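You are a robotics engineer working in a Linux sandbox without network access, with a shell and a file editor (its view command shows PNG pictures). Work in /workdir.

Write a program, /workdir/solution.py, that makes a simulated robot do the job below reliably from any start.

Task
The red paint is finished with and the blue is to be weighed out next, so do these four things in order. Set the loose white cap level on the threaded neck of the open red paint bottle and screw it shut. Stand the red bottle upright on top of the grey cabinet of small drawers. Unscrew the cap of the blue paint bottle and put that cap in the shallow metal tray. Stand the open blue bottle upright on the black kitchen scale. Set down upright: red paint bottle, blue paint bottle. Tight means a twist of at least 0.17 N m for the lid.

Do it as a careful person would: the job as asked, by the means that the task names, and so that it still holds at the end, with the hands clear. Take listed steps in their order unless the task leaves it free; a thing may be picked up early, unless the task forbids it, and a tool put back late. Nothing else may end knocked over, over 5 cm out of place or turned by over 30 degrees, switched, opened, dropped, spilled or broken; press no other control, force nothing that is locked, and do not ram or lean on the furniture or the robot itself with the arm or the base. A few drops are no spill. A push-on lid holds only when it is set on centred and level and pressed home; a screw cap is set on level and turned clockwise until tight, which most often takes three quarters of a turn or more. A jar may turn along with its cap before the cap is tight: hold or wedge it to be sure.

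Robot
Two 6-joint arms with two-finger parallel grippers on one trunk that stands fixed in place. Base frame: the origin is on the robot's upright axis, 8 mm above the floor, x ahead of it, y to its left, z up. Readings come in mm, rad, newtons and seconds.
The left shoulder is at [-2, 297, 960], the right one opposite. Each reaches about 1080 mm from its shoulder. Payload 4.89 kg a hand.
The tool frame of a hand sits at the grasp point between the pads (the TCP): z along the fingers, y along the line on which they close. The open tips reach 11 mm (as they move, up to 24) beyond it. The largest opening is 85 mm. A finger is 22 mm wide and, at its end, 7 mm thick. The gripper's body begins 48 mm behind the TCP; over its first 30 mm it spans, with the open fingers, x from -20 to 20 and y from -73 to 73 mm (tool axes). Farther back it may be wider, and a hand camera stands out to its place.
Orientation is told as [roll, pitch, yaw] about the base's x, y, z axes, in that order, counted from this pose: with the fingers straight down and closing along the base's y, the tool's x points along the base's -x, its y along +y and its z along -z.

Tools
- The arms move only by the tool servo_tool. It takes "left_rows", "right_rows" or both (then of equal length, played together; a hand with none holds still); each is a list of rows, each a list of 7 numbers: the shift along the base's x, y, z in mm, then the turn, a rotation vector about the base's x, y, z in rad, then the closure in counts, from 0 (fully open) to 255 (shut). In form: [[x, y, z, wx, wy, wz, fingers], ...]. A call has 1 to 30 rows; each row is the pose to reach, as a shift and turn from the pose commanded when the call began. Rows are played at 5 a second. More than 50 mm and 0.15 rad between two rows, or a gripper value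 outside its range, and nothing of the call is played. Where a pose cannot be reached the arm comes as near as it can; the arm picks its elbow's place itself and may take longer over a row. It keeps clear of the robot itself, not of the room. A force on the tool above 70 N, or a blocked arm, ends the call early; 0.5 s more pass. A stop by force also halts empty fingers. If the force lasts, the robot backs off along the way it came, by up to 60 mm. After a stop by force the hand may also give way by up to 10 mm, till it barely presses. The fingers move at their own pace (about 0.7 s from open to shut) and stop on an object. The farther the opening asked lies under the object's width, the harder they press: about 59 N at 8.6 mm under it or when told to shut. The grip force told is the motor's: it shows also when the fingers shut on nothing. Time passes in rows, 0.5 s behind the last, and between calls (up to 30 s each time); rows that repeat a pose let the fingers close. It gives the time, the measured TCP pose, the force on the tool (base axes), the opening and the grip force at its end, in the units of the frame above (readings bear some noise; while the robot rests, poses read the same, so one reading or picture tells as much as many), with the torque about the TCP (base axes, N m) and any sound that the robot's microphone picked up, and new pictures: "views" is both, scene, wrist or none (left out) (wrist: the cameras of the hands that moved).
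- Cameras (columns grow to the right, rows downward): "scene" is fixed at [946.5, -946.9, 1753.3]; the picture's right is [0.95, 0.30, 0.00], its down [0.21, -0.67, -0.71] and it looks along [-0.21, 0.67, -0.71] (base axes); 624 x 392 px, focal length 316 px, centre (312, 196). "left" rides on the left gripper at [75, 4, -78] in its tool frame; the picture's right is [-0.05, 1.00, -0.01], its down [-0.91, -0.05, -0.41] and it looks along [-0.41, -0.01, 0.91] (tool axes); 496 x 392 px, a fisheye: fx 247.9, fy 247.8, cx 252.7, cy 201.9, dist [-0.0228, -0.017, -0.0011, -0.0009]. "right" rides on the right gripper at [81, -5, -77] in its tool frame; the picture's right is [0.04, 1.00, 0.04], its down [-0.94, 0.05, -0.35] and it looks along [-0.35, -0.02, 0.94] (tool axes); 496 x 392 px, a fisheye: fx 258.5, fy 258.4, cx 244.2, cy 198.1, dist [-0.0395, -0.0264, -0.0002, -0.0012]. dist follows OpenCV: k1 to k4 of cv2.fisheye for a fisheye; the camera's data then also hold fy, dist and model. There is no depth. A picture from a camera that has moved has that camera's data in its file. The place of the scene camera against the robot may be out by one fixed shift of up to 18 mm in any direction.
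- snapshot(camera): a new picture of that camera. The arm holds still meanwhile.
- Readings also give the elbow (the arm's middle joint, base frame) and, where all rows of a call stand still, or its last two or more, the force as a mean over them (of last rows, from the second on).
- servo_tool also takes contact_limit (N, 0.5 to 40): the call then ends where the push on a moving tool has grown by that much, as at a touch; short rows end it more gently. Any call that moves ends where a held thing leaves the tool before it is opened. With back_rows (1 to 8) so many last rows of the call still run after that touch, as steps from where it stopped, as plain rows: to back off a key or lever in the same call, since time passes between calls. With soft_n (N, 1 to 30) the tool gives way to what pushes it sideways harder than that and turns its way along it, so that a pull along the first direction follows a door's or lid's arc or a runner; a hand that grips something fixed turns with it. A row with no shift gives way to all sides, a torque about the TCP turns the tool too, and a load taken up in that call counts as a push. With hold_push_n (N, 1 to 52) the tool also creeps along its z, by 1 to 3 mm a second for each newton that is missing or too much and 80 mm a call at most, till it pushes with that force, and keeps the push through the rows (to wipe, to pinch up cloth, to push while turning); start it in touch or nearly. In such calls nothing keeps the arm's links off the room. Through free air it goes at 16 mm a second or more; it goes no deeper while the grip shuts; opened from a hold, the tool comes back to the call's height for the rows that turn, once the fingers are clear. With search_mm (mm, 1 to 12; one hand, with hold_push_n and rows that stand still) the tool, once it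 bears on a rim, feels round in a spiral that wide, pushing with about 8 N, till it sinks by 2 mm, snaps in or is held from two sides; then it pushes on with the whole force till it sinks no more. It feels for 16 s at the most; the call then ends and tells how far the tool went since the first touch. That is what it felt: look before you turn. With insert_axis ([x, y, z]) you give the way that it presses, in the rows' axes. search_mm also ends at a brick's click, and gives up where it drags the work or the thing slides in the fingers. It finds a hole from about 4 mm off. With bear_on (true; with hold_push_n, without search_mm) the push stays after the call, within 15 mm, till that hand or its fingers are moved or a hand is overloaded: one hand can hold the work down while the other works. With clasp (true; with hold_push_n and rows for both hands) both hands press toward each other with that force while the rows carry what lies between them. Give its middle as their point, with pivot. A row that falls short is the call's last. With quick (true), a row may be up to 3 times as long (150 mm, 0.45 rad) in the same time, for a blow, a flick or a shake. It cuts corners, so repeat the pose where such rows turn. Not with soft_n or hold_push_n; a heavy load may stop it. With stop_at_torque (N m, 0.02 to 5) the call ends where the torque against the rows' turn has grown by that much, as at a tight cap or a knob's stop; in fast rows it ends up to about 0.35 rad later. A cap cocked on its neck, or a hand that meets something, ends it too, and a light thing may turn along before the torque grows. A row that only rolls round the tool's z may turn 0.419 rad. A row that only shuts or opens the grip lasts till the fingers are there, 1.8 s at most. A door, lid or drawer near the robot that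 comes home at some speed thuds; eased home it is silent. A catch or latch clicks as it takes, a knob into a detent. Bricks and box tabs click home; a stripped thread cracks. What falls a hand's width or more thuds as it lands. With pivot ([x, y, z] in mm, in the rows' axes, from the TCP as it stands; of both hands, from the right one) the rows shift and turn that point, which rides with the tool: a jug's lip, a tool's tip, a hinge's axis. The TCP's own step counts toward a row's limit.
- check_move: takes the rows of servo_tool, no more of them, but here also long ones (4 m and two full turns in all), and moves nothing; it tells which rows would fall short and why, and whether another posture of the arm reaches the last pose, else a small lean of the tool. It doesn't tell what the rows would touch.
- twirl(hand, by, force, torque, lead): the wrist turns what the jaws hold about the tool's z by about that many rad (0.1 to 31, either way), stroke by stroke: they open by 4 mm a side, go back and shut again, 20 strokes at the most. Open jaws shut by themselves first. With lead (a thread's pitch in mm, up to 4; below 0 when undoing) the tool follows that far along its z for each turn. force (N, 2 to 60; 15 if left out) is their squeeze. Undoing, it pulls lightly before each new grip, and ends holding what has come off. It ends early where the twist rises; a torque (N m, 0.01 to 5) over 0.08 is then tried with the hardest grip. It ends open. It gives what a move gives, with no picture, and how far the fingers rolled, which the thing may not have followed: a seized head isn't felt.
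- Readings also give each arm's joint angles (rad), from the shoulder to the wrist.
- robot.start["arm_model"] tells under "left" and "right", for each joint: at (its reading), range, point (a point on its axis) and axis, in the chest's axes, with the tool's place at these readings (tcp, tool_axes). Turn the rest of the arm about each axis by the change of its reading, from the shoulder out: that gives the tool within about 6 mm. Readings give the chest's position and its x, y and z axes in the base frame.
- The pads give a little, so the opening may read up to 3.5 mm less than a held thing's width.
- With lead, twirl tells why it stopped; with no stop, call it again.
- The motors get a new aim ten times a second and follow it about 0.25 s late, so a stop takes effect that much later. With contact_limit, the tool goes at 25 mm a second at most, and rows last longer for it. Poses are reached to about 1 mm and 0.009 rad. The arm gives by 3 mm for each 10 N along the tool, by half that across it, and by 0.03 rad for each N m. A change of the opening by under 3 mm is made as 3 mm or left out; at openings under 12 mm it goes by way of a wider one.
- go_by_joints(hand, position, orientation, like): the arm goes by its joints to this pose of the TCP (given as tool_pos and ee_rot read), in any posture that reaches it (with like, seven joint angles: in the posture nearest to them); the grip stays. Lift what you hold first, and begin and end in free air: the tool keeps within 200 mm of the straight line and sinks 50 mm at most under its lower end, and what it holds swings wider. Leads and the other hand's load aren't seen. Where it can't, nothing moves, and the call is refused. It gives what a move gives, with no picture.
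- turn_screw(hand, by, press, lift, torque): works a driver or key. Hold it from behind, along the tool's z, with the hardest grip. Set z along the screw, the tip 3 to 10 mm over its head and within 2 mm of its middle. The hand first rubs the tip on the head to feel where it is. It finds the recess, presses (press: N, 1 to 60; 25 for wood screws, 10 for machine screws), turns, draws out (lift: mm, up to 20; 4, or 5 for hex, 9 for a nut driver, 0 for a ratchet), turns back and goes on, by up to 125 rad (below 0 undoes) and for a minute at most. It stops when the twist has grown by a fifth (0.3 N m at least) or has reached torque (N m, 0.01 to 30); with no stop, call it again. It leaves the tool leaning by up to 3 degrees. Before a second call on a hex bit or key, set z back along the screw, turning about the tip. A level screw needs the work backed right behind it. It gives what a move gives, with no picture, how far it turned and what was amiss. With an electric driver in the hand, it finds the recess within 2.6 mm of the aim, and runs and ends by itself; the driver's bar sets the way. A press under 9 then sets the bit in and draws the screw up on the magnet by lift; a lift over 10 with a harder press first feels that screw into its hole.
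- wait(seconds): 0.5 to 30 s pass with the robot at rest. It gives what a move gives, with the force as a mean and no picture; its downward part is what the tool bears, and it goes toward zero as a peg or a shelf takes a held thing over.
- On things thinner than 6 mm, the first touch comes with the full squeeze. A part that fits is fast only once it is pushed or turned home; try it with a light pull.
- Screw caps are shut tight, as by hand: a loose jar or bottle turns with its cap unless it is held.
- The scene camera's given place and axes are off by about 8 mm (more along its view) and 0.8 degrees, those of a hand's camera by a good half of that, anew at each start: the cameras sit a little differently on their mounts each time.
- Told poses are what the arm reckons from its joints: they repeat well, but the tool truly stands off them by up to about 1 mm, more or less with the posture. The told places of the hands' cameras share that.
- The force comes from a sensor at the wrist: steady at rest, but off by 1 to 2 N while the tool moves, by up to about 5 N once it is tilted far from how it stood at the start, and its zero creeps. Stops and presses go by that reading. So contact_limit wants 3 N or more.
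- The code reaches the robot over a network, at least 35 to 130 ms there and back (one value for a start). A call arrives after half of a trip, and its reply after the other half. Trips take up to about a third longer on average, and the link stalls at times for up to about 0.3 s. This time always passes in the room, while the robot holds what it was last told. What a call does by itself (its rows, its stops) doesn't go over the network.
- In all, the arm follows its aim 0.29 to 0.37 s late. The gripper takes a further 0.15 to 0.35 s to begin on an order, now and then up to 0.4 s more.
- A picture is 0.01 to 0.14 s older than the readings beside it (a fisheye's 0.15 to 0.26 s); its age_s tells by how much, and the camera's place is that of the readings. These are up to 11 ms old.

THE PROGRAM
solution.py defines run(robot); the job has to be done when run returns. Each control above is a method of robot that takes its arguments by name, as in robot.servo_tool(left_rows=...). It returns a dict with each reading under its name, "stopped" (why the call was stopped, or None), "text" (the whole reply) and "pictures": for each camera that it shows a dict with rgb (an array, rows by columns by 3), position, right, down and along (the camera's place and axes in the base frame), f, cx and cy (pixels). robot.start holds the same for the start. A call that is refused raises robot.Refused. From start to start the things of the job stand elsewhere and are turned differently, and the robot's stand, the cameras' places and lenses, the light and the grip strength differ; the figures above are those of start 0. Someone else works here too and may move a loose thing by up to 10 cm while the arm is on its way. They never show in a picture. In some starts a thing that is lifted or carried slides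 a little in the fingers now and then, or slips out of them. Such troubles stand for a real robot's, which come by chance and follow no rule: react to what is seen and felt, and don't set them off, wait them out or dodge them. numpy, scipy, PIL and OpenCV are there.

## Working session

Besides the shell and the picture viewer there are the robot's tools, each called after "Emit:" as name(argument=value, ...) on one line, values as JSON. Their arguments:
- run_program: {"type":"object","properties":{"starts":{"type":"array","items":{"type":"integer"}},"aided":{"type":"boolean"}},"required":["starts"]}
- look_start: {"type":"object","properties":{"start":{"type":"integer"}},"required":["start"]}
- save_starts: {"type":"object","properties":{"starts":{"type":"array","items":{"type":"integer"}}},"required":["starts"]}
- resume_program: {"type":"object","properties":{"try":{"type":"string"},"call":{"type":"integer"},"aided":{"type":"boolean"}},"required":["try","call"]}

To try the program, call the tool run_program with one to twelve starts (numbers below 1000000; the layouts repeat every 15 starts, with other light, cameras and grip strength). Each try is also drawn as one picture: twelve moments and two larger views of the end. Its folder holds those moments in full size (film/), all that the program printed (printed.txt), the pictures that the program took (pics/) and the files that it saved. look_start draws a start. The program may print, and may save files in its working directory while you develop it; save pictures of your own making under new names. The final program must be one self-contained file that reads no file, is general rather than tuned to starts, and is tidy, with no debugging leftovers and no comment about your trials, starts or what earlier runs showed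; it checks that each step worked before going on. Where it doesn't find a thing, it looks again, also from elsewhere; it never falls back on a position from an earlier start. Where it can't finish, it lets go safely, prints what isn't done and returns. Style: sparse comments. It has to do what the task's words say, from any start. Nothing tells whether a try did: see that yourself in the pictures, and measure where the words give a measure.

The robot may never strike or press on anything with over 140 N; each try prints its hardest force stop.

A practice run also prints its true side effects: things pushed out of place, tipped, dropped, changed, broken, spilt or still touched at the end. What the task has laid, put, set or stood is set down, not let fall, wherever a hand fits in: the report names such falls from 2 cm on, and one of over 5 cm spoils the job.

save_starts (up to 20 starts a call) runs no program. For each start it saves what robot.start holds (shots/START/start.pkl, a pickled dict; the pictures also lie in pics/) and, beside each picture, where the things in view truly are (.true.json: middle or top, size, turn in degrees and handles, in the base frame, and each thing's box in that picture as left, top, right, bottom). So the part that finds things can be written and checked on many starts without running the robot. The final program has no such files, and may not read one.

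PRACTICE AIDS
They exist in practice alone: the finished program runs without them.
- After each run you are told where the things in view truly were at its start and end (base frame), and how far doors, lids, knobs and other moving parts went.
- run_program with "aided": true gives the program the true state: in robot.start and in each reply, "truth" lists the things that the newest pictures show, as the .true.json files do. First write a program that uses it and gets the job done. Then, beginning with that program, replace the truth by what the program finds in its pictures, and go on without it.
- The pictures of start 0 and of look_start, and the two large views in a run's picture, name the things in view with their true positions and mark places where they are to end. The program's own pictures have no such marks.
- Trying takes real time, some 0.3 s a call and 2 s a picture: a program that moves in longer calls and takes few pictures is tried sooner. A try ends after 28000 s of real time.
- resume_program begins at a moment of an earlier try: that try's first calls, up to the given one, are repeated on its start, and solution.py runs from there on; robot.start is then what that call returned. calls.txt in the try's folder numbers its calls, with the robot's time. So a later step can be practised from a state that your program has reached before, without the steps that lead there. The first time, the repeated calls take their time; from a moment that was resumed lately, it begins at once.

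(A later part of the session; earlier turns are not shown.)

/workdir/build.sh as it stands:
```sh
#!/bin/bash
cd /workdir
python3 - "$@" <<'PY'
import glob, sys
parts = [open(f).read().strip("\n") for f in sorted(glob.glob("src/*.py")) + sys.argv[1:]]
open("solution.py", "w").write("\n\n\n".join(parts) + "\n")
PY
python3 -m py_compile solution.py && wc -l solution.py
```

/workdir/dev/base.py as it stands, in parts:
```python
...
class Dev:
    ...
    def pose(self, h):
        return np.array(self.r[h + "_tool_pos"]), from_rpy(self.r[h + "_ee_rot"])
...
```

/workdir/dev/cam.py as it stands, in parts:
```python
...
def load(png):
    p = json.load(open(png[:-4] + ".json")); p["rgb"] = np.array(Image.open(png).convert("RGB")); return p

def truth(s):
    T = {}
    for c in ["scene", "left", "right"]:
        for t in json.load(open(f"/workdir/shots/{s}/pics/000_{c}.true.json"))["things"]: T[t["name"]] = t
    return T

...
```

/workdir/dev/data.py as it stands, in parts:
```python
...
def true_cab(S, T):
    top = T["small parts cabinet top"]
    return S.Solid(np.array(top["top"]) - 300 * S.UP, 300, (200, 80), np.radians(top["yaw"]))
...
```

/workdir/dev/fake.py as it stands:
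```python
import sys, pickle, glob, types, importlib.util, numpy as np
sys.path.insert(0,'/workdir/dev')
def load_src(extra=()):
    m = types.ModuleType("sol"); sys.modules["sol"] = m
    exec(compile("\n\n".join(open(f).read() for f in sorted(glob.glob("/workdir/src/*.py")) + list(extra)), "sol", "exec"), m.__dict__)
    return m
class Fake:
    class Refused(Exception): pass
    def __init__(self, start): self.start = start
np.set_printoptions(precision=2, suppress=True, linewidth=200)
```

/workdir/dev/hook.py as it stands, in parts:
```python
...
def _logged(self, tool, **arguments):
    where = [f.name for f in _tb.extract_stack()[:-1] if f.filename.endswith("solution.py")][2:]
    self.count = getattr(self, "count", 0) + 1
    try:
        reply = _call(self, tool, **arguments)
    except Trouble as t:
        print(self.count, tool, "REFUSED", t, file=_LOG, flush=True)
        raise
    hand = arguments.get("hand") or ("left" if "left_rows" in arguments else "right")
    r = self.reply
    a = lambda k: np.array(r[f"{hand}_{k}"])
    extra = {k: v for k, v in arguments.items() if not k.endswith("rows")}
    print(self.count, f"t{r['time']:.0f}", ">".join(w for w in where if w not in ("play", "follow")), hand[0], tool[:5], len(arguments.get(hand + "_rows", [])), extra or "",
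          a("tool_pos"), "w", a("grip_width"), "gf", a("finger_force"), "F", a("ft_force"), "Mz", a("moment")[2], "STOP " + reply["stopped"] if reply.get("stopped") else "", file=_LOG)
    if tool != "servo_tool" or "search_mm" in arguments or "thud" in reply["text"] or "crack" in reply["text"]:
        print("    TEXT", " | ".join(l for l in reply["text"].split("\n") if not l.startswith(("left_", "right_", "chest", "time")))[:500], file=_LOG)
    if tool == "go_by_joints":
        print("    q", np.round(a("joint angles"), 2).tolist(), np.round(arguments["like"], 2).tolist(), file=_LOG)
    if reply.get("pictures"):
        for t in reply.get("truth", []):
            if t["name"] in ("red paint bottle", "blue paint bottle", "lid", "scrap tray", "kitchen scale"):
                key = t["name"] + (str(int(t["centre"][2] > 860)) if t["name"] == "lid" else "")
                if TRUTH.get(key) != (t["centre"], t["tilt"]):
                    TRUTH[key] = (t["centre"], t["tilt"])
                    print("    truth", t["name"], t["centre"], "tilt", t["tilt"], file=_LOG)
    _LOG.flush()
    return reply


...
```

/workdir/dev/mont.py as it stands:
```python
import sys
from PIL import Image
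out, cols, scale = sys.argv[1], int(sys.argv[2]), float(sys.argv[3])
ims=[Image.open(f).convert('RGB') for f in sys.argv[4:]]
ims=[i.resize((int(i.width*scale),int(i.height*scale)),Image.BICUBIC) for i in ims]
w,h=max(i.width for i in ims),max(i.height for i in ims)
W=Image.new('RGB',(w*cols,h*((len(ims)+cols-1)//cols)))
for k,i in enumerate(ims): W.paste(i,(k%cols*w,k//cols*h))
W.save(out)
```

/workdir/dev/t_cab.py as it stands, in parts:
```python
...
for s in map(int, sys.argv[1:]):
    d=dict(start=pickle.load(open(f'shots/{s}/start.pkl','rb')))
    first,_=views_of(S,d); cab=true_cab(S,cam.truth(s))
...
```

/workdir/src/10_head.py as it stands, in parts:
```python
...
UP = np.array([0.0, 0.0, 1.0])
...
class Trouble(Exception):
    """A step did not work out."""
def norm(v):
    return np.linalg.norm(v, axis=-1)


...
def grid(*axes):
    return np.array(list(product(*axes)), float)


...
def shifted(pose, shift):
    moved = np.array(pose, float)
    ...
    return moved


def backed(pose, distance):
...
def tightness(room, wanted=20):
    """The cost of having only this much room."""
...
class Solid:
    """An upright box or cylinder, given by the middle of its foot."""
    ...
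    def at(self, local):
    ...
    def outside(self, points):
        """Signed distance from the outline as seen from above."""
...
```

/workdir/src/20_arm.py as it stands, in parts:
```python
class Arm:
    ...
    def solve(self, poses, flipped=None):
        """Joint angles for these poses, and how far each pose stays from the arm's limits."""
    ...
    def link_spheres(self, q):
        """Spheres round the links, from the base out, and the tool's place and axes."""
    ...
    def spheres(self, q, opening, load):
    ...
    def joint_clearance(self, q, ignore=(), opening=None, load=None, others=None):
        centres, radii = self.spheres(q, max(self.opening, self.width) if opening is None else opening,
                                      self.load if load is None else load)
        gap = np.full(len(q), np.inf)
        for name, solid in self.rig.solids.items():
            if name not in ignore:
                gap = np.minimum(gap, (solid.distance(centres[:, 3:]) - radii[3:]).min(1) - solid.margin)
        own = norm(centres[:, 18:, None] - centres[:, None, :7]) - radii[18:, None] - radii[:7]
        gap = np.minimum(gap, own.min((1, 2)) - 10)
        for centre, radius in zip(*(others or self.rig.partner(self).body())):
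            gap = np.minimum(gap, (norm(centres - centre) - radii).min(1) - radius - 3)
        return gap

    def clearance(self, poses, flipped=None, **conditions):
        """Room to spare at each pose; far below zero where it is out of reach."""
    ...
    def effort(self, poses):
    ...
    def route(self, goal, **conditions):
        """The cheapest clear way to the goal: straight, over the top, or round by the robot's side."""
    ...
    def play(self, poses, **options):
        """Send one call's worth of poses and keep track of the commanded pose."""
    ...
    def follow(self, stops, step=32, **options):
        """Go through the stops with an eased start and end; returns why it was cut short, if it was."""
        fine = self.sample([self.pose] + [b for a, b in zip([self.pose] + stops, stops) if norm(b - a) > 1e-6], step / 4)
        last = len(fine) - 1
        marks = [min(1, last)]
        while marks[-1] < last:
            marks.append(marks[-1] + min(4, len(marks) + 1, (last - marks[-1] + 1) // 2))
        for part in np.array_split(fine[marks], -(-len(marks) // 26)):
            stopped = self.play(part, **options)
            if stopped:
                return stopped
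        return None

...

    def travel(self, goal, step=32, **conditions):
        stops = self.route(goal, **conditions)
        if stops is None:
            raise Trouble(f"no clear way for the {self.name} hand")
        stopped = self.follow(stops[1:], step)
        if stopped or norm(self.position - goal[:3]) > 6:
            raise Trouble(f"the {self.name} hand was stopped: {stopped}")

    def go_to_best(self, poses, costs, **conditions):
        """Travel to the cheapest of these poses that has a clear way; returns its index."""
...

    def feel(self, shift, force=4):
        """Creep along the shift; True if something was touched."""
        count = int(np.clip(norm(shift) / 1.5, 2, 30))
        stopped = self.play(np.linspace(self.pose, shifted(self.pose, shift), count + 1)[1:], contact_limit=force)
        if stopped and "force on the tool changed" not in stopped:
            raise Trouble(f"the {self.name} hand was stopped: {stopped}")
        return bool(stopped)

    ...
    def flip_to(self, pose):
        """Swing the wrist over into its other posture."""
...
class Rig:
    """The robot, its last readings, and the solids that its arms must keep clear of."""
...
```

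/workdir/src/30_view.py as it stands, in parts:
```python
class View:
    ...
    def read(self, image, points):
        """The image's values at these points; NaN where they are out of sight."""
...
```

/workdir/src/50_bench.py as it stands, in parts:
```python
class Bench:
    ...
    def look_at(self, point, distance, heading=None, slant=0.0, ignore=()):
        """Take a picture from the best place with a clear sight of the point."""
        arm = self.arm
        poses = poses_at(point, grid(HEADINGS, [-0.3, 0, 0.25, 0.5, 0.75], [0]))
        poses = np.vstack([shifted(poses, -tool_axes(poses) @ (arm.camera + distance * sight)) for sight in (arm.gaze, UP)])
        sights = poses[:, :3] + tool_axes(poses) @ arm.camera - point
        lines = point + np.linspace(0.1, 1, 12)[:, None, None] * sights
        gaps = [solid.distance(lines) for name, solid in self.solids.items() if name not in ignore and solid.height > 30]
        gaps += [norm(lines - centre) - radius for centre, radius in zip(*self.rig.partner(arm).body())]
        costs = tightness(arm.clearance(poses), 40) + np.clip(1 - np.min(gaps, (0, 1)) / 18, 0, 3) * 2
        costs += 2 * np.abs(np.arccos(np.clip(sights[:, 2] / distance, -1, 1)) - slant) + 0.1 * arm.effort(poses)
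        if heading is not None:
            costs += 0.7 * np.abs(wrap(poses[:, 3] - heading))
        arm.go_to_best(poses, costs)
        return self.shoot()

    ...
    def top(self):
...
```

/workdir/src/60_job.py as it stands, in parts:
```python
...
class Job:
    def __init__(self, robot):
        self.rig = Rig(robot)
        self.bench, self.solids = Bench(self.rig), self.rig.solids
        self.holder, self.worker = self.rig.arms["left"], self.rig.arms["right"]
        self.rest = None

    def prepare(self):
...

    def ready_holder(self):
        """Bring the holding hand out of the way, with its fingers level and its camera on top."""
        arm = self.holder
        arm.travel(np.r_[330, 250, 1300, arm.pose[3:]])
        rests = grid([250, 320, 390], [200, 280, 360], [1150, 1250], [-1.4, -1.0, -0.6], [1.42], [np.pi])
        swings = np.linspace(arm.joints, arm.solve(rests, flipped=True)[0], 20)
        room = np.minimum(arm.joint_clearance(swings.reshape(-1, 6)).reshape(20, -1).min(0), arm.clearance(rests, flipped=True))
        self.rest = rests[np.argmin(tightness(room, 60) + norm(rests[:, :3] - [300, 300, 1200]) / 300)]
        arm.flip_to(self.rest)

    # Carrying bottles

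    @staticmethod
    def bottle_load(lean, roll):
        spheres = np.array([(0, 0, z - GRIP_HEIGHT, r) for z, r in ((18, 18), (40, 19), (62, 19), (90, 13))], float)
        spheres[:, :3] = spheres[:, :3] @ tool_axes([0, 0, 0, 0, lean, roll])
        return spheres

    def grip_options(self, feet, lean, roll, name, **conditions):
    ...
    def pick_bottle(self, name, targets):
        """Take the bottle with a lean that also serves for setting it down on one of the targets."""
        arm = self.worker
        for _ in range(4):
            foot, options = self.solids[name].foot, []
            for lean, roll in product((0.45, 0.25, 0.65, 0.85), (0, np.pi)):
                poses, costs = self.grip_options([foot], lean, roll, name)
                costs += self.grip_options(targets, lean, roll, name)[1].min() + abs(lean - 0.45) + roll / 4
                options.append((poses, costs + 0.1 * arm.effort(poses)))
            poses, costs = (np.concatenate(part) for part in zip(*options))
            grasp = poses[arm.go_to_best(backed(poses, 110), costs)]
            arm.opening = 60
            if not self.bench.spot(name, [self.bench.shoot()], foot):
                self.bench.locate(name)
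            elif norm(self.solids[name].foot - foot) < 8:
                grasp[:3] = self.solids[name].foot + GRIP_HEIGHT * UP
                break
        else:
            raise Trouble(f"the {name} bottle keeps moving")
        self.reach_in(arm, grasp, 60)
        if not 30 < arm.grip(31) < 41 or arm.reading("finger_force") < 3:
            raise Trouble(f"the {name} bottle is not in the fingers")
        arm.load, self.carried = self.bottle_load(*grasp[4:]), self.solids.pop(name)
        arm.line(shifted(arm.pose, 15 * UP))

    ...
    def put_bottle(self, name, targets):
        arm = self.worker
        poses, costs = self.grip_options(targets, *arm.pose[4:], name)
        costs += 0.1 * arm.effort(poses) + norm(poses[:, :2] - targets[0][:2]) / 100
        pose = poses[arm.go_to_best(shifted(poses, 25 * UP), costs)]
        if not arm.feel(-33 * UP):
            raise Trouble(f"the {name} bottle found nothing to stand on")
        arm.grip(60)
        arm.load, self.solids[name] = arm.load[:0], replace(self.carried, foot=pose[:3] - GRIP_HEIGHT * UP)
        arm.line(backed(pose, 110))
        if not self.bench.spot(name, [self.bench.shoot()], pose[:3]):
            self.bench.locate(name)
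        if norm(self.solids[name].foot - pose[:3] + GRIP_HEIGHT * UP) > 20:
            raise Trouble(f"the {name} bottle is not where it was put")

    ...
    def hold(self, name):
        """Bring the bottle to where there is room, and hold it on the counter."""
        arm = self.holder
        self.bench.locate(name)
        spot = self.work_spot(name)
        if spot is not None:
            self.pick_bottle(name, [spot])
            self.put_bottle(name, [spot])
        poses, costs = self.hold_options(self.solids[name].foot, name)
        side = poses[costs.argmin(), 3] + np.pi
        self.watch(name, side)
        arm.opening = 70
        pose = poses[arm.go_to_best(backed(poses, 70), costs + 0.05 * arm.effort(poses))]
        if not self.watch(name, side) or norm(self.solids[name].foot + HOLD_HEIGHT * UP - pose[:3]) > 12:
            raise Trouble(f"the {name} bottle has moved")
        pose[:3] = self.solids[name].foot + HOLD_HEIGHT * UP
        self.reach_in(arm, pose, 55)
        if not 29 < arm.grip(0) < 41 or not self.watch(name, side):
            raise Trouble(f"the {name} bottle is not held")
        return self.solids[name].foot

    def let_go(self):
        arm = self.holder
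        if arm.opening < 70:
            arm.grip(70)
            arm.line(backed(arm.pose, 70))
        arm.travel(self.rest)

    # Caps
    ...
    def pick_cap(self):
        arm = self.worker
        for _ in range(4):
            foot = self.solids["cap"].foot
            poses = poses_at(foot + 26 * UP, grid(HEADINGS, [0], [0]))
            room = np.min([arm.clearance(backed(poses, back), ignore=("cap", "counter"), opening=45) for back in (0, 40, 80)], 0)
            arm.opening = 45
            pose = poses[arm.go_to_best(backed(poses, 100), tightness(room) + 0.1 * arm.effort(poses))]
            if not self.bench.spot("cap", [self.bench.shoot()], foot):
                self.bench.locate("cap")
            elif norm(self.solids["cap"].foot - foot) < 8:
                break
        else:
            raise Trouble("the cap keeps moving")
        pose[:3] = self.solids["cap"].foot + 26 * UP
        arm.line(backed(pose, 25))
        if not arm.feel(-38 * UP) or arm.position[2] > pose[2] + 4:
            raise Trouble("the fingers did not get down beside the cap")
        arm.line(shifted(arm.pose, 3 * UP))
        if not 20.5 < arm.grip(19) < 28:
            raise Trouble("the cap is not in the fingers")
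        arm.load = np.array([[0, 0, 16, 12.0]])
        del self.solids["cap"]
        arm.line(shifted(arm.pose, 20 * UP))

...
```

```bash
cd /workdir && cat > dev/t_rest.py <<'EOF'
import sys; sys.path.insert(0,'dev')
from data import *
import cam
S=load_src()
for s in (0,2,6):
    st=pickle.load(open(f'shots/{s}/start.pkl','rb')); rig=S.Rig(Fake(st)); cab=true_cab(S,cam.truth(s))
    rig.solids.update(cabinet=S.replace(cab,margin=45),wall=S.Solid(cab.at([0,590,-800]),3000,(3000,500),cab.yaw,margin=60))
    arm=rig.arms['left']
    if s==0: print(arm.limits.T)
    q0=arm.solve(np.array([[330,250,1300,0,0,0.]]))[0][0]
    rests=S.grid([300,370,440],[20,100,180,260],[1150,1250],[-1.2,-0.9,-0.6,-0.3],[1.42],[np.pi])
    q,sp=arm.solve(rests,flipped=True)
    sw=np.linspace(q0,q,20)
    room=arm.joint_clearance(sw.reshape(-1,6)).reshape(20,-1).min(0)
    tcp=arm.link_spheres(sw.reshape(-1,6))[2].reshape(20,-1,3)
    line=np.linspace(tcp[0],tcp[-1],50)
    dev=S.norm(tcp[:,None]-line[None]).min(1).max(0)
    ok=(sp>0)&(q[:,1]+q[:,2]-q[:,3]>0)&(room>20)&(np.abs(q[:,4]+np.pi/2)<0.9)
    print(s,ok.sum(),q0)
    for i in [i for i in np.argsort(-rests[:,1]+dev*0.3) if ok[i]][:10]: print(rests[i,:4],q[i],int(room[i]),int(dev[i]),int(tcp[:,i,2].min()-rests[i,2]))
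EOF
python3 dev/t_rest.py
```

```text
[[-2.97 -1.66  0.03 -1.15 -2.97 -3.05]
 [ 2.97  1.95  2.86  4.76  2.97  3.05]]
0 25 [ 0.13 -0.37  1.45  1.08  1.57  0.13]
[ 440.   180.  1150.    -0.6] [-0.17 -0.51  2.2  -0.09 -0.81 -0.14] 62 192 0
[ 440.   180.  1250.    -0.6] [-0.17 -0.5   1.94 -0.34 -0.81 -0.14] 85 202 0
[ 440.   180.  1150.    -0.3] [ 0.21 -0.46  2.17 -0.01 -1.48 -0.01] 60 255 0
[ 440.   180.  1250.    -0.3] [ 0.21 -0.47  1.92 -0.27 -1.48 -0.01] 71 268 0
[ 370.   180.  1150.    -0.3] [ 0.33 -0.61  2.24 -0.09 -1.6   0.  ] 73 277 0
[ 370.   180.  1250.    -0.3] [ 0.33 -0.6   1.98 -0.34 -1.6   0.  ] 91 281 0
[ 440.   100.  1150.    -0.9] [-0.01 -0.31  2.09 -0.03 -0.68 -0.19] 50 177 0
[ 370.   100.  1250.    -0.9] [-0.01 -0.5   1.94 -0.37 -0.68 -0.19] 99 178 0
[ 370.   100.  1150.    -0.9] [-0.01 -0.5   2.2  -0.12 -0.68 -0.19] 95 178 0
[ 440.   100.  1250.    -0.9] [-0.01 -0.33  1.85 -0.3  -0.68 -0.19] 55 187 0
2 40 [ 0.13 -0.37  1.45  1.08  1.57  0.13]
[ 440.   180.  1150.    -0.6] [-0.17 -0.51  2.2  -0.09 -0.81 -0.14] 135 192 0
[ 440.   180.  1250.    -0.6] [-0.17 -0.5   1.94 -0.34 -0.81 -0.14] 135 202 0
[ 440.   180.  1150.    -0.3] [ 0.21 -0.46  2.17 -0.01 -1.48 -0.01] 142 255 0
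[ 440.   180.  1250.    -0.3] [ 0.21 -0.47  1.92 -0.27 -1.48 -0.01] 145 268 0
[ 370.   180.  1150.    -0.3] [ 0.33 -0.61  2.24 -0.09 -1.6   0.  ] 125 277 0
[ 370.   180.  1250.    -0.3] [ 0.33 -0.6   1.98 -0.34 -1.6   0.  ] 168 281 0
[ 440.   100.  1150.    -0.9] [-0.01 -0.31  2.09 -0.03 -0.68 -0.19] 134 177 0
[ 370.   100.  1250.    -0.9] [-0.01 -0.5   1.94 -0.37 -0.68 -0.19] 174 178 0
[ 370.   100.  1150.    -0.9] [-0.01 -0.5   2.2  -0.12 -0.68 -0.19] 137 178 0
[ 440.   100.  1250.    -0.9] [-0.01 -0.33  1.85 -0.3  -0.68 -0.19] 134 187 0
6 33 [ 0.13 -0.37  1.45  1.07  1.57  0.13]
[ 440.   180.  1250.    -0.6] [-0.17 -0.51  1.94 -0.34 -0.81 -0.14] 89 202 0
[ 440.   180.  1150.    -0.3] [ 0.21 -0.46  2.17 -0.01 -1.48 -0.01] 23 255 0
[ 440.   180.  1250.    -0.3] [ 0.21 -0.47  1.92 -0.27 -1.48 -0.01] 108 268 0
[ 370.   180.  1150.    -0.3] [ 0.33 -0.61  2.24 -0.09 -1.6   0.  ] 83 277 0
[ 370.   180.  1250.    -0.3] [ 0.33 -0.6   1.98 -0.34 -1.6   0.  ] 122 281 0
[ 440.   100.  1150.    -0.9] [-0.01 -0.31  2.09 -0.03 -0.68 -0.19] 38 177 0
[ 370.   100.  1250.    -0.9] [-0.01 -0.5   1.94 -0.37 -0.68 -0.19] 109 178 0
[ 370.   100.  1150.    -0.9] [-0.01 -0.5   2.2  -0.12 -0.68 -0.19] 85 178 0
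[ 440.   100.  1250.    -0.9] [-0.01 -0.33  1.85 -0.3  -0.68 -0.19] 60 187 0
[ 370.   100.  1250.    -0.6] [ 0.36 -0.5   1.94 -0.29 -1.33 -0.04] 108 232 0
```

```bash
cd /workdir && python3 - <<'EOF'
s=open('src/60_job.py').read()
old=s[s.index("    def ready_holder"):s.index("    # Carrying bottles")]
new='''    def ready_holder(self):
        """Turn the holding hand over, so that it can reach in level with its camera on top."""
        arm = self.holder
        arm.travel(np.array([330, 250, 1300, 0, 0, 0.0]))
        gates = grid([330, 370, 410], [60, 100], [1200, 1250], [-0.9], [1.42], [np.pi])
        swings = np.linspace(arm.joints, arm.solve(gates, flipped=True)[0], 20)
        room = arm.joint_clearance(swings.reshape(-1, 6)).reshape(20, -1).min(0)
        arm.flip_to(gates[np.minimum(room, arm.clearance(gates, flipped=True) + 50).argmax()])
        self.rest_holder()

    def rest_holder(self):
        rests = grid([250, 320, 390], [200, 280, 360, 440], [1150, 1300], [-0.3, 0.2, 0.7], [0.9, 1.42, 2.0], [np.pi])
        costs = tightness(self.holder.clearance(rests), 30) - self.solids["counter"].outside(rests[:, :3]) / 200
        self.holder.go_to_best(rests, costs + 0.1 * self.holder.effort(rests))

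'''
s=s.replace(old,new).replace("        self.rest = None\n","").replace("        arm.travel(self.rest)\n","        self.rest_holder()\n")
open('src/60_job.py','w').write(s)
EOF
./build.sh dev/hook.py
```

```text
1246 solution.py
```

Emit:
run_program(starts=[0], aided=true)

```text
start 0: the program crashed; ended at 18 s after 3 calls; force stops 0; side effects: none; picture: runs/012_start0/film.png
truly, at the start (base frame, mm): red paint bottle middle [566.0, 84.0, 841.0], turned -4.0 degrees; small parts cabinet top top [756.0, 82.0, 1092.0], turned -45.0 degrees; blue paint bottle middle [616.0, -92.0, 841.0], turned -23.0 degrees; scrap tray middle [1093.0, -483.0, 803.0], turned -165.0 degrees; kitchen scale pan top [883.0, -303.0, 810.0], turned 38.0 degrees; top left small parts cabinet drawer middle [650.0, 181.0, 1040.0], slid to 0.0 (shut 0.0, open 125.0); top second small parts cabinet drawer middle [718.0, 113.0, 1040.0], slid to 0.0 (shut 0.0, open 125.0)
truly, at the end (base frame, mm): red paint bottle middle [566.0, 84.0, 841.0], turned -4.0 degrees; small parts cabinet top top [756.0, 82.0, 1092.0], turned -45.0 degrees; blue paint bottle middle [616.0, -92.0, 841.0], turned -23.0 degrees; scrap tray middle [1093.0, -483.0, 803.0], turned -165.0 degrees; kitchen scale pan top [883.0, -303.0, 810.0], turned 38.0 degrees; top left small parts cabinet drawer middle [650.0, 181.0, 1040.0], slid to 0.0 (shut 0.0, open 125.0)
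truly, parts that move: top left small parts cabinet drawer slides from 0 (shut) to 125 (open) mm: 0 at the start, 0 to 0 on the way, 0 at the end; top second small parts cabinet drawer slides from 0 (shut) to 125 (open) mm: 0 at the start, 0 to 0 on the way, 0 at the end; second left small parts cabinet drawer slides from 0 (shut) to 125 (open) mm: -0 at the start, -0 to -0 on the way, -0 at the end
Traceback (most recent call last):
  File "solution.py", line 1196, in run
    step()
    ~~~~^^
  File "solution.py", line 921, in prepare
    self.ready_holder()
    ~~~~~~~~~~~~~~~~~^^
  File "solution.py", line 932, in ready_holder
    self.rest_holder()
    ~~~~~~~~~~~~~~~~^^
  File "solution.py", line 937, in rest_holder
    self.holder.go_to_best(rests, costs + 0.1 * self.holder.effort(rests))
    ~~~~~~~~~~~~~~~~~~~~~~^^^^^^^^^^^^^^^^^^^^^^^^^^^^^^^^^^^^^^^^^^^^^^^^
  File "solution.py", line 330, in go_to_best
    self.travel(poses[i], **conditions)
    ~~~~~~~~~~~^^^^^^^^^^^^^^^^^^^^^^^^
  File "solution.py", line 324, in travel
    raise Trouble(f"the {self.name} hand was stopped: {stopped}")
<run_path>.Trouble: the left hand was stopped: None
```

```bash
cd /workdir && cut -c1-230 runs/012_start0/log.txt
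```

```text
1 t10 ready_holder>travel l servo 8  [ 329.5  250.2 1300. ] w 85.3 gf 0.1 F [ 0.7 -0.8  0. ] Mz -0.01 
2 t14 ready_holder>flip_to l go_by 0 {'hand': 'left', 'position': [330.0, 60.0, 1250.0], 'orientation': [-2.220446049250313e-16, 1.4199999999999995, 2.2415926535897928], 'like': [0.26985539769516365, -0.5086414569300874, 0.0, 1.94
    TEXT 
    q [0.27, -0.51, 0.0, 1.95, -0.32, -0.95, -0.11] [0.27, -0.51, 0.0, 1.94, -0.32, -0.95, -0.11]
3 t18 ready_holder>rest_holder>go_to_best>travel l servo 21  [ 335.9  309.2 1300.6] w 85.3 gf 0.1 F [ 5.5 -4.9 -0.9] Mz 0.98 
```

```bash
cd /workdir && python3 - <<'EOF'
s=open('dev/hook.py').read()
old=s[s.index('    if tool != "servo_tool" or'):s.index('    if reply.get("pictures"):')]
new='''    text = " | ".join(l for l in reply["text"].split("\\n") if l.strip() and not l.startswith(("left_", "right_", "chest", "time", "picture")))
    if text:
        print("    TEXT", text[:500], file=_LOG)
    if not reply.get("stopped") and tool == "servo_tool" and "hold_push_n" not in arguments:
        arm = self.arms[hand]
        goal = arm.aim + arguments[hand + "_rows"][-1][:3]
        if norm(goal - a("tool_pos")) > 2.5:
            print("    SHORT", goal, np.round(a("joint angles"), 2).tolist(), a("ee_rot"), file=_LOG)
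'''
s=s.replace(old,new).replace('if not k.endswith("rows")}','if not k.endswith("rows") and k not in ("like", "orientation", "position", "hand")}')
open('dev/hook.py','w').write(s)
EOF
./build.sh dev/hook.py
```

```text
1250 solution.py
```

Emit:
run_program(starts=[0], aided=true)

```text
start 0: the program crashed; ended at 18 s after 3 calls; force stops 0; side effects: none; picture: runs/013_start0/film.png
truly, at the start (base frame, mm): red paint bottle middle [566.0, 84.0, 841.0], turned -4.0 degrees; small parts cabinet top top [756.0, 82.0, 1092.0], turned -45.0 degrees; blue paint bottle middle [616.0, -92.0, 841.0], turned -23.0 degrees; scrap tray middle [1093.0, -483.0, 803.0], turned -165.0 degrees; kitchen scale pan top [883.0, -303.0, 810.0], turned 38.0 degrees; top left small parts cabinet drawer middle [650.0, 181.0, 1040.0], slid to 0.0 (shut 0.0, open 125.0); top second small parts cabinet drawer middle [718.0, 113.0, 1040.0], slid to 0.0 (shut 0.0, open 125.0)
truly, at the end (base frame, mm): red paint bottle middle [566.0, 84.0, 841.0], turned -4.0 degrees; small parts cabinet top top [756.0, 82.0, 1092.0], turned -45.0 degrees; blue paint bottle middle [616.0, -92.0, 841.0], turned -23.0 degrees; scrap tray middle [1093.0, -483.0, 803.0], turned -165.0 degrees; kitchen scale pan top [883.0, -303.0, 810.0], turned 38.0 degrees; top left small parts cabinet drawer middle [650.0, 181.0, 1040.0], slid to 0.0 (shut 0.0, open 125.0)
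truly, parts that move: top left small parts cabinet drawer slides from 0 (shut) to 125 (open) mm: 0 at the start, 0 to 0 on the way, 0 at the end; top second small parts cabinet drawer slides from 0 (shut) to 125 (open) mm: 0 at the start, 0 to 0 on the way, 0 at the end; second left small parts cabinet drawer slides from 0 (shut) to 125 (open) mm: -0 at the start, -0 to -0 on the way, -0 at the end
Traceback (most recent call last):
  File "solution.py", line 1196, in run
    step()
    ~~~~^^
  File "solution.py", line 921, in prepare
    self.ready_holder()
    ~~~~~~~~~~~~~~~~~^^
  File "solution.py", line 932, in ready_holder
    self.rest_holder()
    ~~~~~~~~~~~~~~~~^^
  File "solution.py", line 937, in rest_holder
    self.holder.go_to_best(rests, costs + 0.1 * self.holder.effort(rests))
    ~~~~~~~~~~~~~~~~~~~~~~^^^^^^^^^^^^^^^^^^^^^^^^^^^^^^^^^^^^^^^^^^^^^^^^
  File "solution.py", line 330, in go_to_best
    self.travel(poses[i], **conditions)
    ~~~~~~~~~~~^^^^^^^^^^^^^^^^^^^^^^^^
  File "solution.py", line 324, in travel
    raise Trouble(f"the {self.name} hand was stopped: {stopped}")
<run_path>.Trouble: the left hand was stopped: None
```

```bash
cd /workdir && cut -c1-530 runs/013_start0/log.txt
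```

```text
1 t10 ready_holder>travel l servo 8  [ 330.   249.9 1300.1] w 85.3 gf 0.1 F [-0.1 -0.7  0.5] Mz -0.02 
    TEXT left joints allow a turn about the tool's z of: [3.142, -2.793]
2 t14 ready_holder>flip_to l go_by 0  [ 330.2   60.3 1249.5] w 85.3 gf 0.1 F [ 1.8 -2.4 -3.2] Mz 0.03 
3 t18 ready_holder>rest_holder>go_to_best>travel l servo 21  [ 335.5  309.  1300. ] w 85.3 gf 0.1 F [ 5.4 -4.8 -0.5] Mz 0.94 
    TEXT left hand out of reach, approached as far as the arm can: row 18 (row 18: the arm would meet the robot's body; short by 20.0 mm and 0.087 rad) | left joints allow a turn about the tool's z of: [0.0, -2.269]
    SHORT [ 320.  360. 1300.] [0.62, -0.68, 0.0, 2.25, 0.68, -2.57, -0.61] [3.1 1.2 0.5]
```

```bash
cd /workdir && python3 - <<'EOF'
import sys; sys.path.insert(0,'dev')
from data import *
S=load_src()
st=pickle.load(open('shots/0/start.pkl','rb')); rig=S.Rig(Fake(st)); arm=rig.arms['left']
for q in ([0.62,-0.68,2.25,0.68,-2.57,-0.61],[0.27,-0.51,1.95,-0.32,-0.95,-0.11],[0.13,-0.37,1.45,1.08,1.57,0.13],[0.13,-0.37,1.45,1.08,1.57,3.0]):
    c,r=arm.spheres(np.array([q]),85,arm.load); c=c[0]
    g=S.norm(c[19:,None]-c[None,:16])-r[19:,None]-r[:16]
    print(g.min(0).astype(int), g.argmin(0))
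print(len(r)-19)
EOF
```

```text
[243 314 231 242 256 288 332 369 377 324 270 215 161 109  28  20] [24 24 24 24 24 24 24 24 24 24 24 24 24 23 20 24]
[298 370 264 251 241 249 276 300 330 283 237 191 152 122  94  55] [24 24 24 24 24 24 24 24 24 24 24 24 24 24 24 24]
[370 439 362 348 312 287 279 274 299 257 215 177 148 128  75  42] [ 4  4  4  4 26 26 26 26 26 26 26 26 26 24 24 24]
[378 446 361 347 331 321 316 312 332 288 244 202 168 128  75  42] [11 11  0  0  0 25 25 25 25 25 25 25 25 24 24 24]
28
```

```bash
cd /workdir && python3 - <<'EOF'
s=open('src/20_arm.py').read()
old=s[s.index("        own = norm(centres[:, 18:"):s.index("        for centre, radius in zip(*(others")]
new='''        for hand, links, margin in ((18, np.s_[:7], 10), (19, np.s_[13:15], 32)):
            own = norm(centres[:, hand:, None] - centres[:, None, links]) - radii[hand:, None] - radii[links]
            gap = np.minimum(gap, own.min((1, 2)) - margin)
'''
s=s.replace(old,new)
old=s[s.index("    def travel(self"):s.index("    def feel(self")]
new='''    def travel(self, goals, costs=(0,), **conditions):
        """Go to the cheapest of these poses that can be reached by a clear way, and return it."""
        goals = np.atleast_2d(goals)
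        for i in np.argsort(costs)[:12]:
            stops = self.route(goals[i], **conditions) if costs[i] < 100 else None
            if stops:
                stopped = self.follow(stops[1:])
                if stopped:
                    raise Trouble(f"the {self.name} hand was stopped: {stopped}")
                if norm(self.position - goals[i, :3]) < 4:
                    return self.pose.copy()
        raise Trouble(f"the {self.name} hand has no clear way")

'''
s=s.replace(old,new)
s=s.replace('''            stopped = self.play(part, **options)
            if stopped:
                return stopped''','''            stopped = self.play(part, **options)
            if stopped or norm(self.position - part[-1, :3]) > 4:
                return stopped''')
open('src/20_arm.py','w').write(s)
s=open('src/50_bench.py').read().replace("arm.go_to_best(poses, costs)","arm.travel(poses, costs)")
open('src/50_bench.py','w').write(s)
s=open('src/60_job.py').read()
s=s.replace("grasp = poses[arm.go_to_best(backed(poses, 110), costs)]","grasp = backed(arm.travel(backed(poses, 110), costs), -110)")
s=s.replace("pose = poses[arm.go_to_best(shifted(poses, 25 * UP), costs)]","pose = shifted(arm.travel(shifted(poses, 25 * UP), costs), -25 * UP)")
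s=s.replace("pose = poses[arm.go_to_best(backed(poses, 70), costs + 0.05 * arm.effort(poses))]","pose = backed(arm.travel(backed(poses, 70), costs + 0.05 * arm.effort(poses)), -70)")
s=s.replace("pose = poses[arm.go_to_best(backed(poses, 100), tightness(room) + 0.1 * arm.effort(poses))]","pose = arm.travel(backed(poses, 100), tightness(room) + 0.1 * arm.effort(poses))")
s=s.replace("go_to_best","travel")
open('src/60_job.py','w').write(s)
s=open('dev/hook.py').read().replace('"time", "picture")','"time", "picture", "left joints allow", "right joints allow")')
open('dev/hook.py','w').write(s)
EOF
./build.sh dev/hook.py
```

```text
1248 solution.py
```

Emit:
run_program(starts=[0], aided=true)

```text
start 0: the program crashed; ended at 131 s after 40 calls; force stops 0; side effects: none; picture: runs/014_start0/film.png
truly, at the start (base frame, mm): red paint bottle middle [566.0, 84.0, 841.0], turned -4.0 degrees; small parts cabinet top top [756.0, 82.0, 1092.0], turned -45.0 degrees; blue paint bottle middle [616.0, -92.0, 841.0], turned -23.0 degrees; scrap tray middle [1093.0, -483.0, 803.0], turned -165.0 degrees; kitchen scale pan top [883.0, -303.0, 810.0], turned 38.0 degrees; top left small parts cabinet drawer middle [650.0, 181.0, 1040.0], slid to 0.0 (shut 0.0, open 125.0); top second small parts cabinet drawer middle [718.0, 113.0, 1040.0], slid to 0.0 (shut 0.0, open 125.0)
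truly, at the end (base frame, mm): red paint bottle middle [482.0, 39.0, 842.0], turned -4.0 degrees; small parts cabinet top top [756.0, 82.0, 1092.0], turned -45.0 degrees; blue paint bottle middle [616.0, -92.0, 841.0], turned -23.0 degrees; scrap tray middle [1093.0, -483.0, 803.0], turned -165.0 degrees; kitchen scale pan top [883.0, -303.0, 810.0], turned 38.0 degrees; lid middle [524.0, -34.0, 800.0], turned 43.0 degrees; rubble stone middle [624.0, 142.0, 810.0], turned 54.0 degrees; lid middle [616.0, -92.0, 886.0], turned -23.0 degrees; model rebar middle [629.0, 188.0, 952.0], turned 51.0 degrees; model rebar middle [641.0, 177.0, 952.0], turned 48.0 degrees; model rebar middle [652.0, 166.0, 952.0], turned 45.0 degrees; second left small parts cabinet drawer middle [650.0, 181.0, 967.0], slid to -0.0 (shut 0.0, open 125.0); top left small parts cabinet drawer middle [650.0, 181.0, 1040.0], slid to 0.0 (shut 0.0, open 125.0); third left small parts cabinet drawer middle [650.0, 181.0, 894.0], slid to 0.0 (shut 0.0, open 125.0); bottom left small parts cabinet drawer middle [650.0, 181.0, 821.0], slid to 0.0 (shut 0.0, open 125.0); second second small parts cabinet drawer middle [718.0, 113.0, 967.0], slid to 0.0 (shut 0.0, open 125.0)
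truly, parts that move: top left small parts cabinet drawer slides from 0 (shut) to 125 (open) mm: 0 at the start, 0 to 0 on the way, 0 at the end; top second small parts cabinet drawer slides from 0 (shut) to 125 (open) mm: 0 at the start, 0 to 0 on the way, 0 at the end; second left small parts cabinet drawer slides from 0 (shut) to 125 (open) mm: -0 at the start, -0 to -0 on the way, -0 at the end; third left small parts cabinet drawer slides from 0 (shut) to 125 (open) mm: 0 at the start, 0 to 0 on the way, 0 at the end; second second small parts cabinet drawer slides from 0 (shut) to 125 (open) mm: 0 at the start, 0 to 0 on the way, 0 at the end; bottom left small parts cabinet drawer slides from 0 (shut) to 125 (open) mm: 0 at the start, 0 to 0 on the way, 0 at the end; third second small parts cabinet drawer slides from 0 (shut) to 125 (open) mm: 0 at the start, 0 to 0 on the way, 0 at the end; top third small parts cabinet drawer slides from 0 (shut) to 125 (open) mm: 0 at the start, 0 to 0 on the way, 0 at the end
prepare done at 60.2
Traceback (most recent call last):
  File "solution.py", line 1194, in run
    step()
    ~~~~^^
  File "solution.py", line 1138, in cap_red
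    self.hold("red")
    ~~~~~~~~~^^^^^^^
  File "solution.py", line 1067, in hold
    self.reach_in(arm, pose, 55)
    ~~~~~~~~~~~~~^^^^^^^^^^^^^^^
  File "solution.py", line 982, in reach_in
    raise Trouble(f"something is in the way of the {arm.name} hand")
<run_path>.Trouble: something is in the way of the left hand
```

```bash
cd /workdir && cut -c1-250 runs/014_start0/log.txt
```

```text
1 t9 ready_holder>travel l servo 8  [ 330.2  250.4 1300.1] w 85.3 gf 0.1 F [-0.3 -0.1  0. ] Mz -0.01 
2 t13 ready_holder>flip_to l go_by 0  [ 330.    60.  1200.2] w 85.3 gf 0.1 F [ 2.  -2.4 -3.4] Mz 0.0 
3 t17 ready_holder>rest_holder>travel l servo 16  [ 389.7  280.6 1149.5] w 85.3 gf 0.1 F [ 1.  -3.8 -1.8] Mz 0.49 
4 t20 explore>overview>look_at>travel r servo 13  [ 594.5   36.3 1173. ] w 85.3 gf 0.0 F [0.  0.  0.4] Mz -0.02 
5 t21 explore>overview>look_at>shoot r servo 1 {'views': 'wrist'} [ 594.5   36.3 1173. ] w 85.3 gf 0.0 F [-0.2  0.   0.2] Mz -0.02 
    truth red paint bottle [566.0, 84.0, 841.0] tilt 0
    truth blue paint bottle [616.0, -92.0, 841.0] tilt 0
    truth scrap tray [1093.0, -483.0, 803.0] tilt 0
    truth lid [616.0, -92.0, 886.0] tilt 0
6 t24 explore>overview>look_at>travel r servo 12  [ 784.9 -169.3 1172.9] w 85.3 gf 0.1 F [-0.1  0.1  0.2] Mz 0.0 
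7 t25 explore>overview>look_at>shoot r servo 1 {'views': 'wrist'} [ 784.9 -169.  1173. ] w 85.3 gf 0.0 F [-0.2  0.2  0.1] Mz -0.01 
8 t29 explore>overview>look_at>travel r servo 16  [ 916.9 -546.2 1166.8] w 85.3 gf 0.1 F [0.3 0.4 1. ] Mz 0.03 
9 t30 explore>overview>look_at>shoot r servo 1 {'views': 'wrist'} [ 916.9 -546.4 1166.8] w 85.3 gf 0.1 F [0.3 0.5 0.8] Mz 0.03 
    truth kitchen scale [894.0, -317.0, 801.0] tilt 0
    spot scale True [ 899.7 -315.6  783.8] 0
    spot tray True [1089.3 -483.9  783.8] 0
    spot bottles False  {'bottle 7': ([1148.0, -252.0, 784.0], 8, np.True_, np.float64(0.84)), 'red': ([570.0, 87.0, 784.0], -13, np.False_, np.float64(0.83)), 'bottle 9': ([1044.0, -139.0, 784.0], -98, np.True_, np.float64(0.83)), 'bottle 10': ([124
    spot cap True [529.2 -32.9 783.8] 0
10 t44 explore>calibrate>locate>look_at>travel r servo 22  [602.1 -69.7 995.6] w 85.3 gf 0.0 F [ 0.  -0.1  0.4] Mz -0.03 
11 t45 explore>calibrate>locate>look_at>shoot r servo 1 {'views': 'wrist'} [602.  -69.8 994.8] w 85.3 gf 0.0 F [-0.3 -0.2  0.1] Mz -0.01 
    truth lid [524.0, -34.0, 800.0] tilt 0
    spot cap True [526.5 -36.1 783.8] 0
12 t50 explore>calibrate>locate>look_at>travel r servo 17  [487.4 -60.4 942.5] w 85.3 gf 0.1 F [0.4 0.3 0.4] Mz 0.02 
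13 t50 explore>calibrate>locate>look_at>shoot r servo 1 {'views': 'wrist'} [487.4 -60.5 942.3] w 85.3 gf 0.0 F [0.3 0.2 0.4] Mz 0.02 
    spot cap True [531.3 -29.1 783.8] 0
14 t55 explore>calibrate>locate>look_at>travel r servo 17  [486.9  39.1 994.7] w 85.3 gf 0.1 F [-0.2  0.  -0.1] Mz -0.02 
15 t56 explore>calibrate>locate>look_at>shoot r servo 1 {'views': 'wrist'} [486.9  39.1 994.8] w 85.3 gf 0.0 F [-0.5 -0.1  0.1] Mz -0.02 
    spot cap True [524.6 -31.8 783.8] 0
16 t59 explore>calibrate>locate>look_at>travel r servo 14  [518.2 -23.4 921. ] w 85.3 gf 0.1 F [0.1 0.  0. ] Mz 0.0 
17 t60 explore>calibrate>locate>look_at>shoot r servo 1 {'views': 'wrist'} [518.  -23.4 921. ] w 85.3 gf 0.1 F [0.  0.2 0. ] Mz 0.01 
    spot cap True [528.4 -30.3 783.8] 0
    spot scale True [ 895.5 -318.8  791. ] 0
    spot tray True [1093.  -485.4  791. ] 0
    spot bottles False  {'bottle 7': ([1140.0, -256.0, 791.0], 8, np.True_, np.float64(0.98)), 'red': ([568.0, 83.0, 791.0], -12, np.False_, np.float64(0.94)), 'bottle 9': ([1038.0, -145.0, 791.0], -98, np.True_, np.float64(0.92)), 'bottle 10': ([123
    spot cap True [526.9 -33.9 791. ] 0
18 t69 hold>locate>look_at>travel r servo 15  [545.  -35.9 956.9] w 85.3 gf 0.0 F [ 0.1  0.7 -0.5] Mz -0.01 
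19 t73 hold>locate>look_at>travel r servo 15  [572.7 -48.6 993. ] w 85.3 gf 0.1 F [-0.4  0.7 -0.6] Mz -0.03 
20 t74 hold>locate>look_at>shoot r servo 1 {'views': 'wrist'} [572.6 -48.5 992.9] w 85.3 gf 0.1 F [-0.6  0.6 -0.4] Mz -0.04 
    spot red True [567.4  84.  791. ] 0.87
21 t79 hold>pick_bottle>travel r servo 15  [552.1   3.7 974. ] w 85.3 gf 0.1 F [ 0.2 -0.1  0.5] Mz -0.01 
22 t82 hold>pick_bottle>travel r servo 14  [533.5  50.1 955.8] w 85.3 gf 0.0 F [0.4 0.2 0.8] Mz 0.05 
23 t84 hold>pick_bottle>shoot r servo 1 {'views': 'wrist'} [533.6  50.1 955.9] w 60.3 gf 0.0 F [0.4 0.2 0.7] Mz 0.06 
    spot red True [568.4  84.3 791. ] 0.89
24 t86 hold>pick_bottle>reach_in>line r servo 6  [550.3  65.6 910.6] w 60.3 gf 0.1 F [0.6 0.1 0.8] Mz 0.07 
25 t93 hold>pick_bottle>reach_in>feel r servo 30 {'contact_limit': 5} [568.7  84.4 857.5] w 60.3 gf 0.0 F [0.4 0.  1. ] Mz 0.09 
26 t95 hold>pick_bottle>grip r servo 1  [568.7  84.5 857.6] w 34.8 gf 17.2 F [0.4 0.2 3.5] Mz 0.08 
27 t96 hold>pick_bottle>line r servo 3  [568.6  84.  872.2] w 34.8 gf 16.5 F [ 0.4  0.  -0.4] Mz 0.07 
28 t99 hold>put_bottle>travel r servo 11  [484.6  40.2 882.2] w 34.8 gf 16.9 F [ 0.6 -0.1  0.3] Mz 0.1 
29 t104 hold>put_bottle>feel r servo 22 {'contact_limit': 4} [484.5  40.3 857.6] w 34.8 gf 17.0 F [0.5 0.1 0.9] Mz 0.08 STOP stopped in row 20 (right hand): the force on the tool changed by as much as was asked; the commanded pose now lies on the row
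    TEXT stopped in row 20 (right hand): the force on the tool changed by as much as was asked; the commanded pose now lies on the row's line, as far along as the tool got
30 t105 hold>put_bottle>grip r servo 1  [484.5  40.3 857.6] w 60.1 gf 0.1 F [0.4 0.  0.8] Mz 0.09 
31 t108 hold>put_bottle>line r servo 9  [450.4   5.5 955.6] w 60.1 gf 0.1 F [0.5 0.6 0.5] Mz 0.04 
32 t108 hold>put_bottle>shoot r servo 1 {'views': 'wrist'} [450.4   5.5 955.7] w 60.1 gf 0.1 F [0.5 0.6 0.5] Mz 0.04 
    truth red paint bottle [482.0, 39.0, 842.0] tilt 0
    spot red True [485.2  39.9 791. ] 0.87
33 t113 hold>watch>travel r servo 20  [485.3  40.  980.6] w 60.1 gf 0.0 F [-0.5 -0.2 -0.2] Mz -0.01 
34 t114 hold>watch>shoot r servo 1 {'views': 'wrist'} [485.3  39.9 980.7] w 60.1 gf 0.2 F [-0.5 -0.5 -0.3] Mz -0.01 
    spot red True [482.8  39.6 791. ] 0.85
35 t119 hold>travel l servo 15  [425.3  74.8 837.4] w 70.5 gf 0.1 F [ 1.6 -3.9 -3.6] Mz 0.41 
36 t120 hold>watch>travel r servo 1  [483.1  39.1 981.3] w 60.1 gf 0.2 F [-0.1  0.3 -0.3] Mz -0.02 
37 t121 hold>watch>shoot r servo 1 {'views': 'wrist'} [483.1  39.1 981.3] w 60.1 gf 0.1 F [ 0.1  0.2 -0.4] Mz -0.02 
    spot red True [483.1  39.6 791. ] 0.81
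38 t123 hold>reach_in>line l servo 3  [435.6  66.9 834.9] w 70.5 gf 0.1 F [ 1.7 -3.5 -3.7] Mz 0.33 
39 t129 hold>reach_in>feel l servo 30 {'contact_limit': 5} [479.9  41.5 827.8] w 70.5 gf 0.1 F [ 1.6 -2.7 -2.9] Mz 0.25 STOP stopped in row 30 (left hand): the force on the tool changed by as much as was asked; the commanded pose now lies on the row'
    TEXT stopped in row 30 (left hand): the force on the tool changed by as much as was asked; the commanded pose now lies on the row's line, as far along as the tool got
40 t131 hold>reach_in>line l servo 6  [433.1  68.4 836.2] w 70.5 gf 0.0 F [ 2.5 -4.  -3.7] Mz 0.31 
```

```bash
cd /workdir && ls runs/014_start0/film runs/014_start0/pics | head -50; python3 dev/mont.py tmp/m.png 2 1.3 $(ls runs/014_start0/film/* | tail -3) runs/014_start0/pics/037_right.png
```

```text
runs/014_start0/film:
00_0s.png
01_17s.png
02_24s.png
03_44s.png
04_55s.png
05_60s.png
06_79s.png
07_86s.png
08_99s.png
09_113s.png
10_120s.png
11_131s.png

runs/014_start0/pics:
000_left.json
000_left.png
000_right.json
000_right.png
000_scene.json
000_scene.png
007_right.json
007_right.png
010_right.json
010_right.png
012_right.json
012_right.png
016_right.json
016_right.png
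019_right.json
019_right.png
022_right.json
022_right.png
024_right.json
024_right.png
029_right.json
029_right.png
033_right.json
033_right.png
046_right.json
046_right.png
049_right.json
049_right.png
053_right.json
053_right.pngTraceback (most recent call last):
  File "/workdir/dev/mont.py", line 4, in <module>
    ims=[Image.open(f).convert('RGB') for f in sys.argv[4:]]
         ~~~~~~~~~~^^^
    fp = builtins.open(filename, "rb")
FileNotFoundError: [Errno 2] No such file or directory: 'runs/014_start0/pics/037_right.png'
```

View /workdir/tmp/m.png

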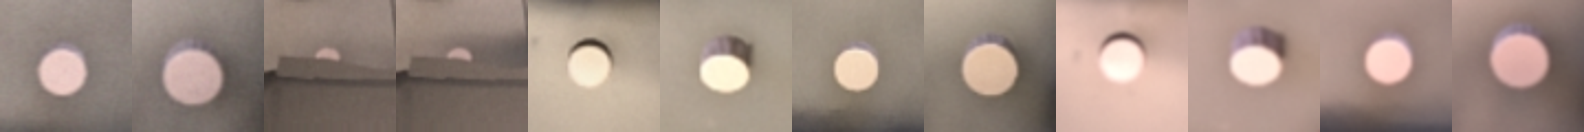

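```bash
cd /workdir && python3 dev/mont.py tmp/m.png 2 1.3 runs/014_start0/film/11_131s.png runs/014_start0/pics/053_right.png
```

```text
(no output)
```

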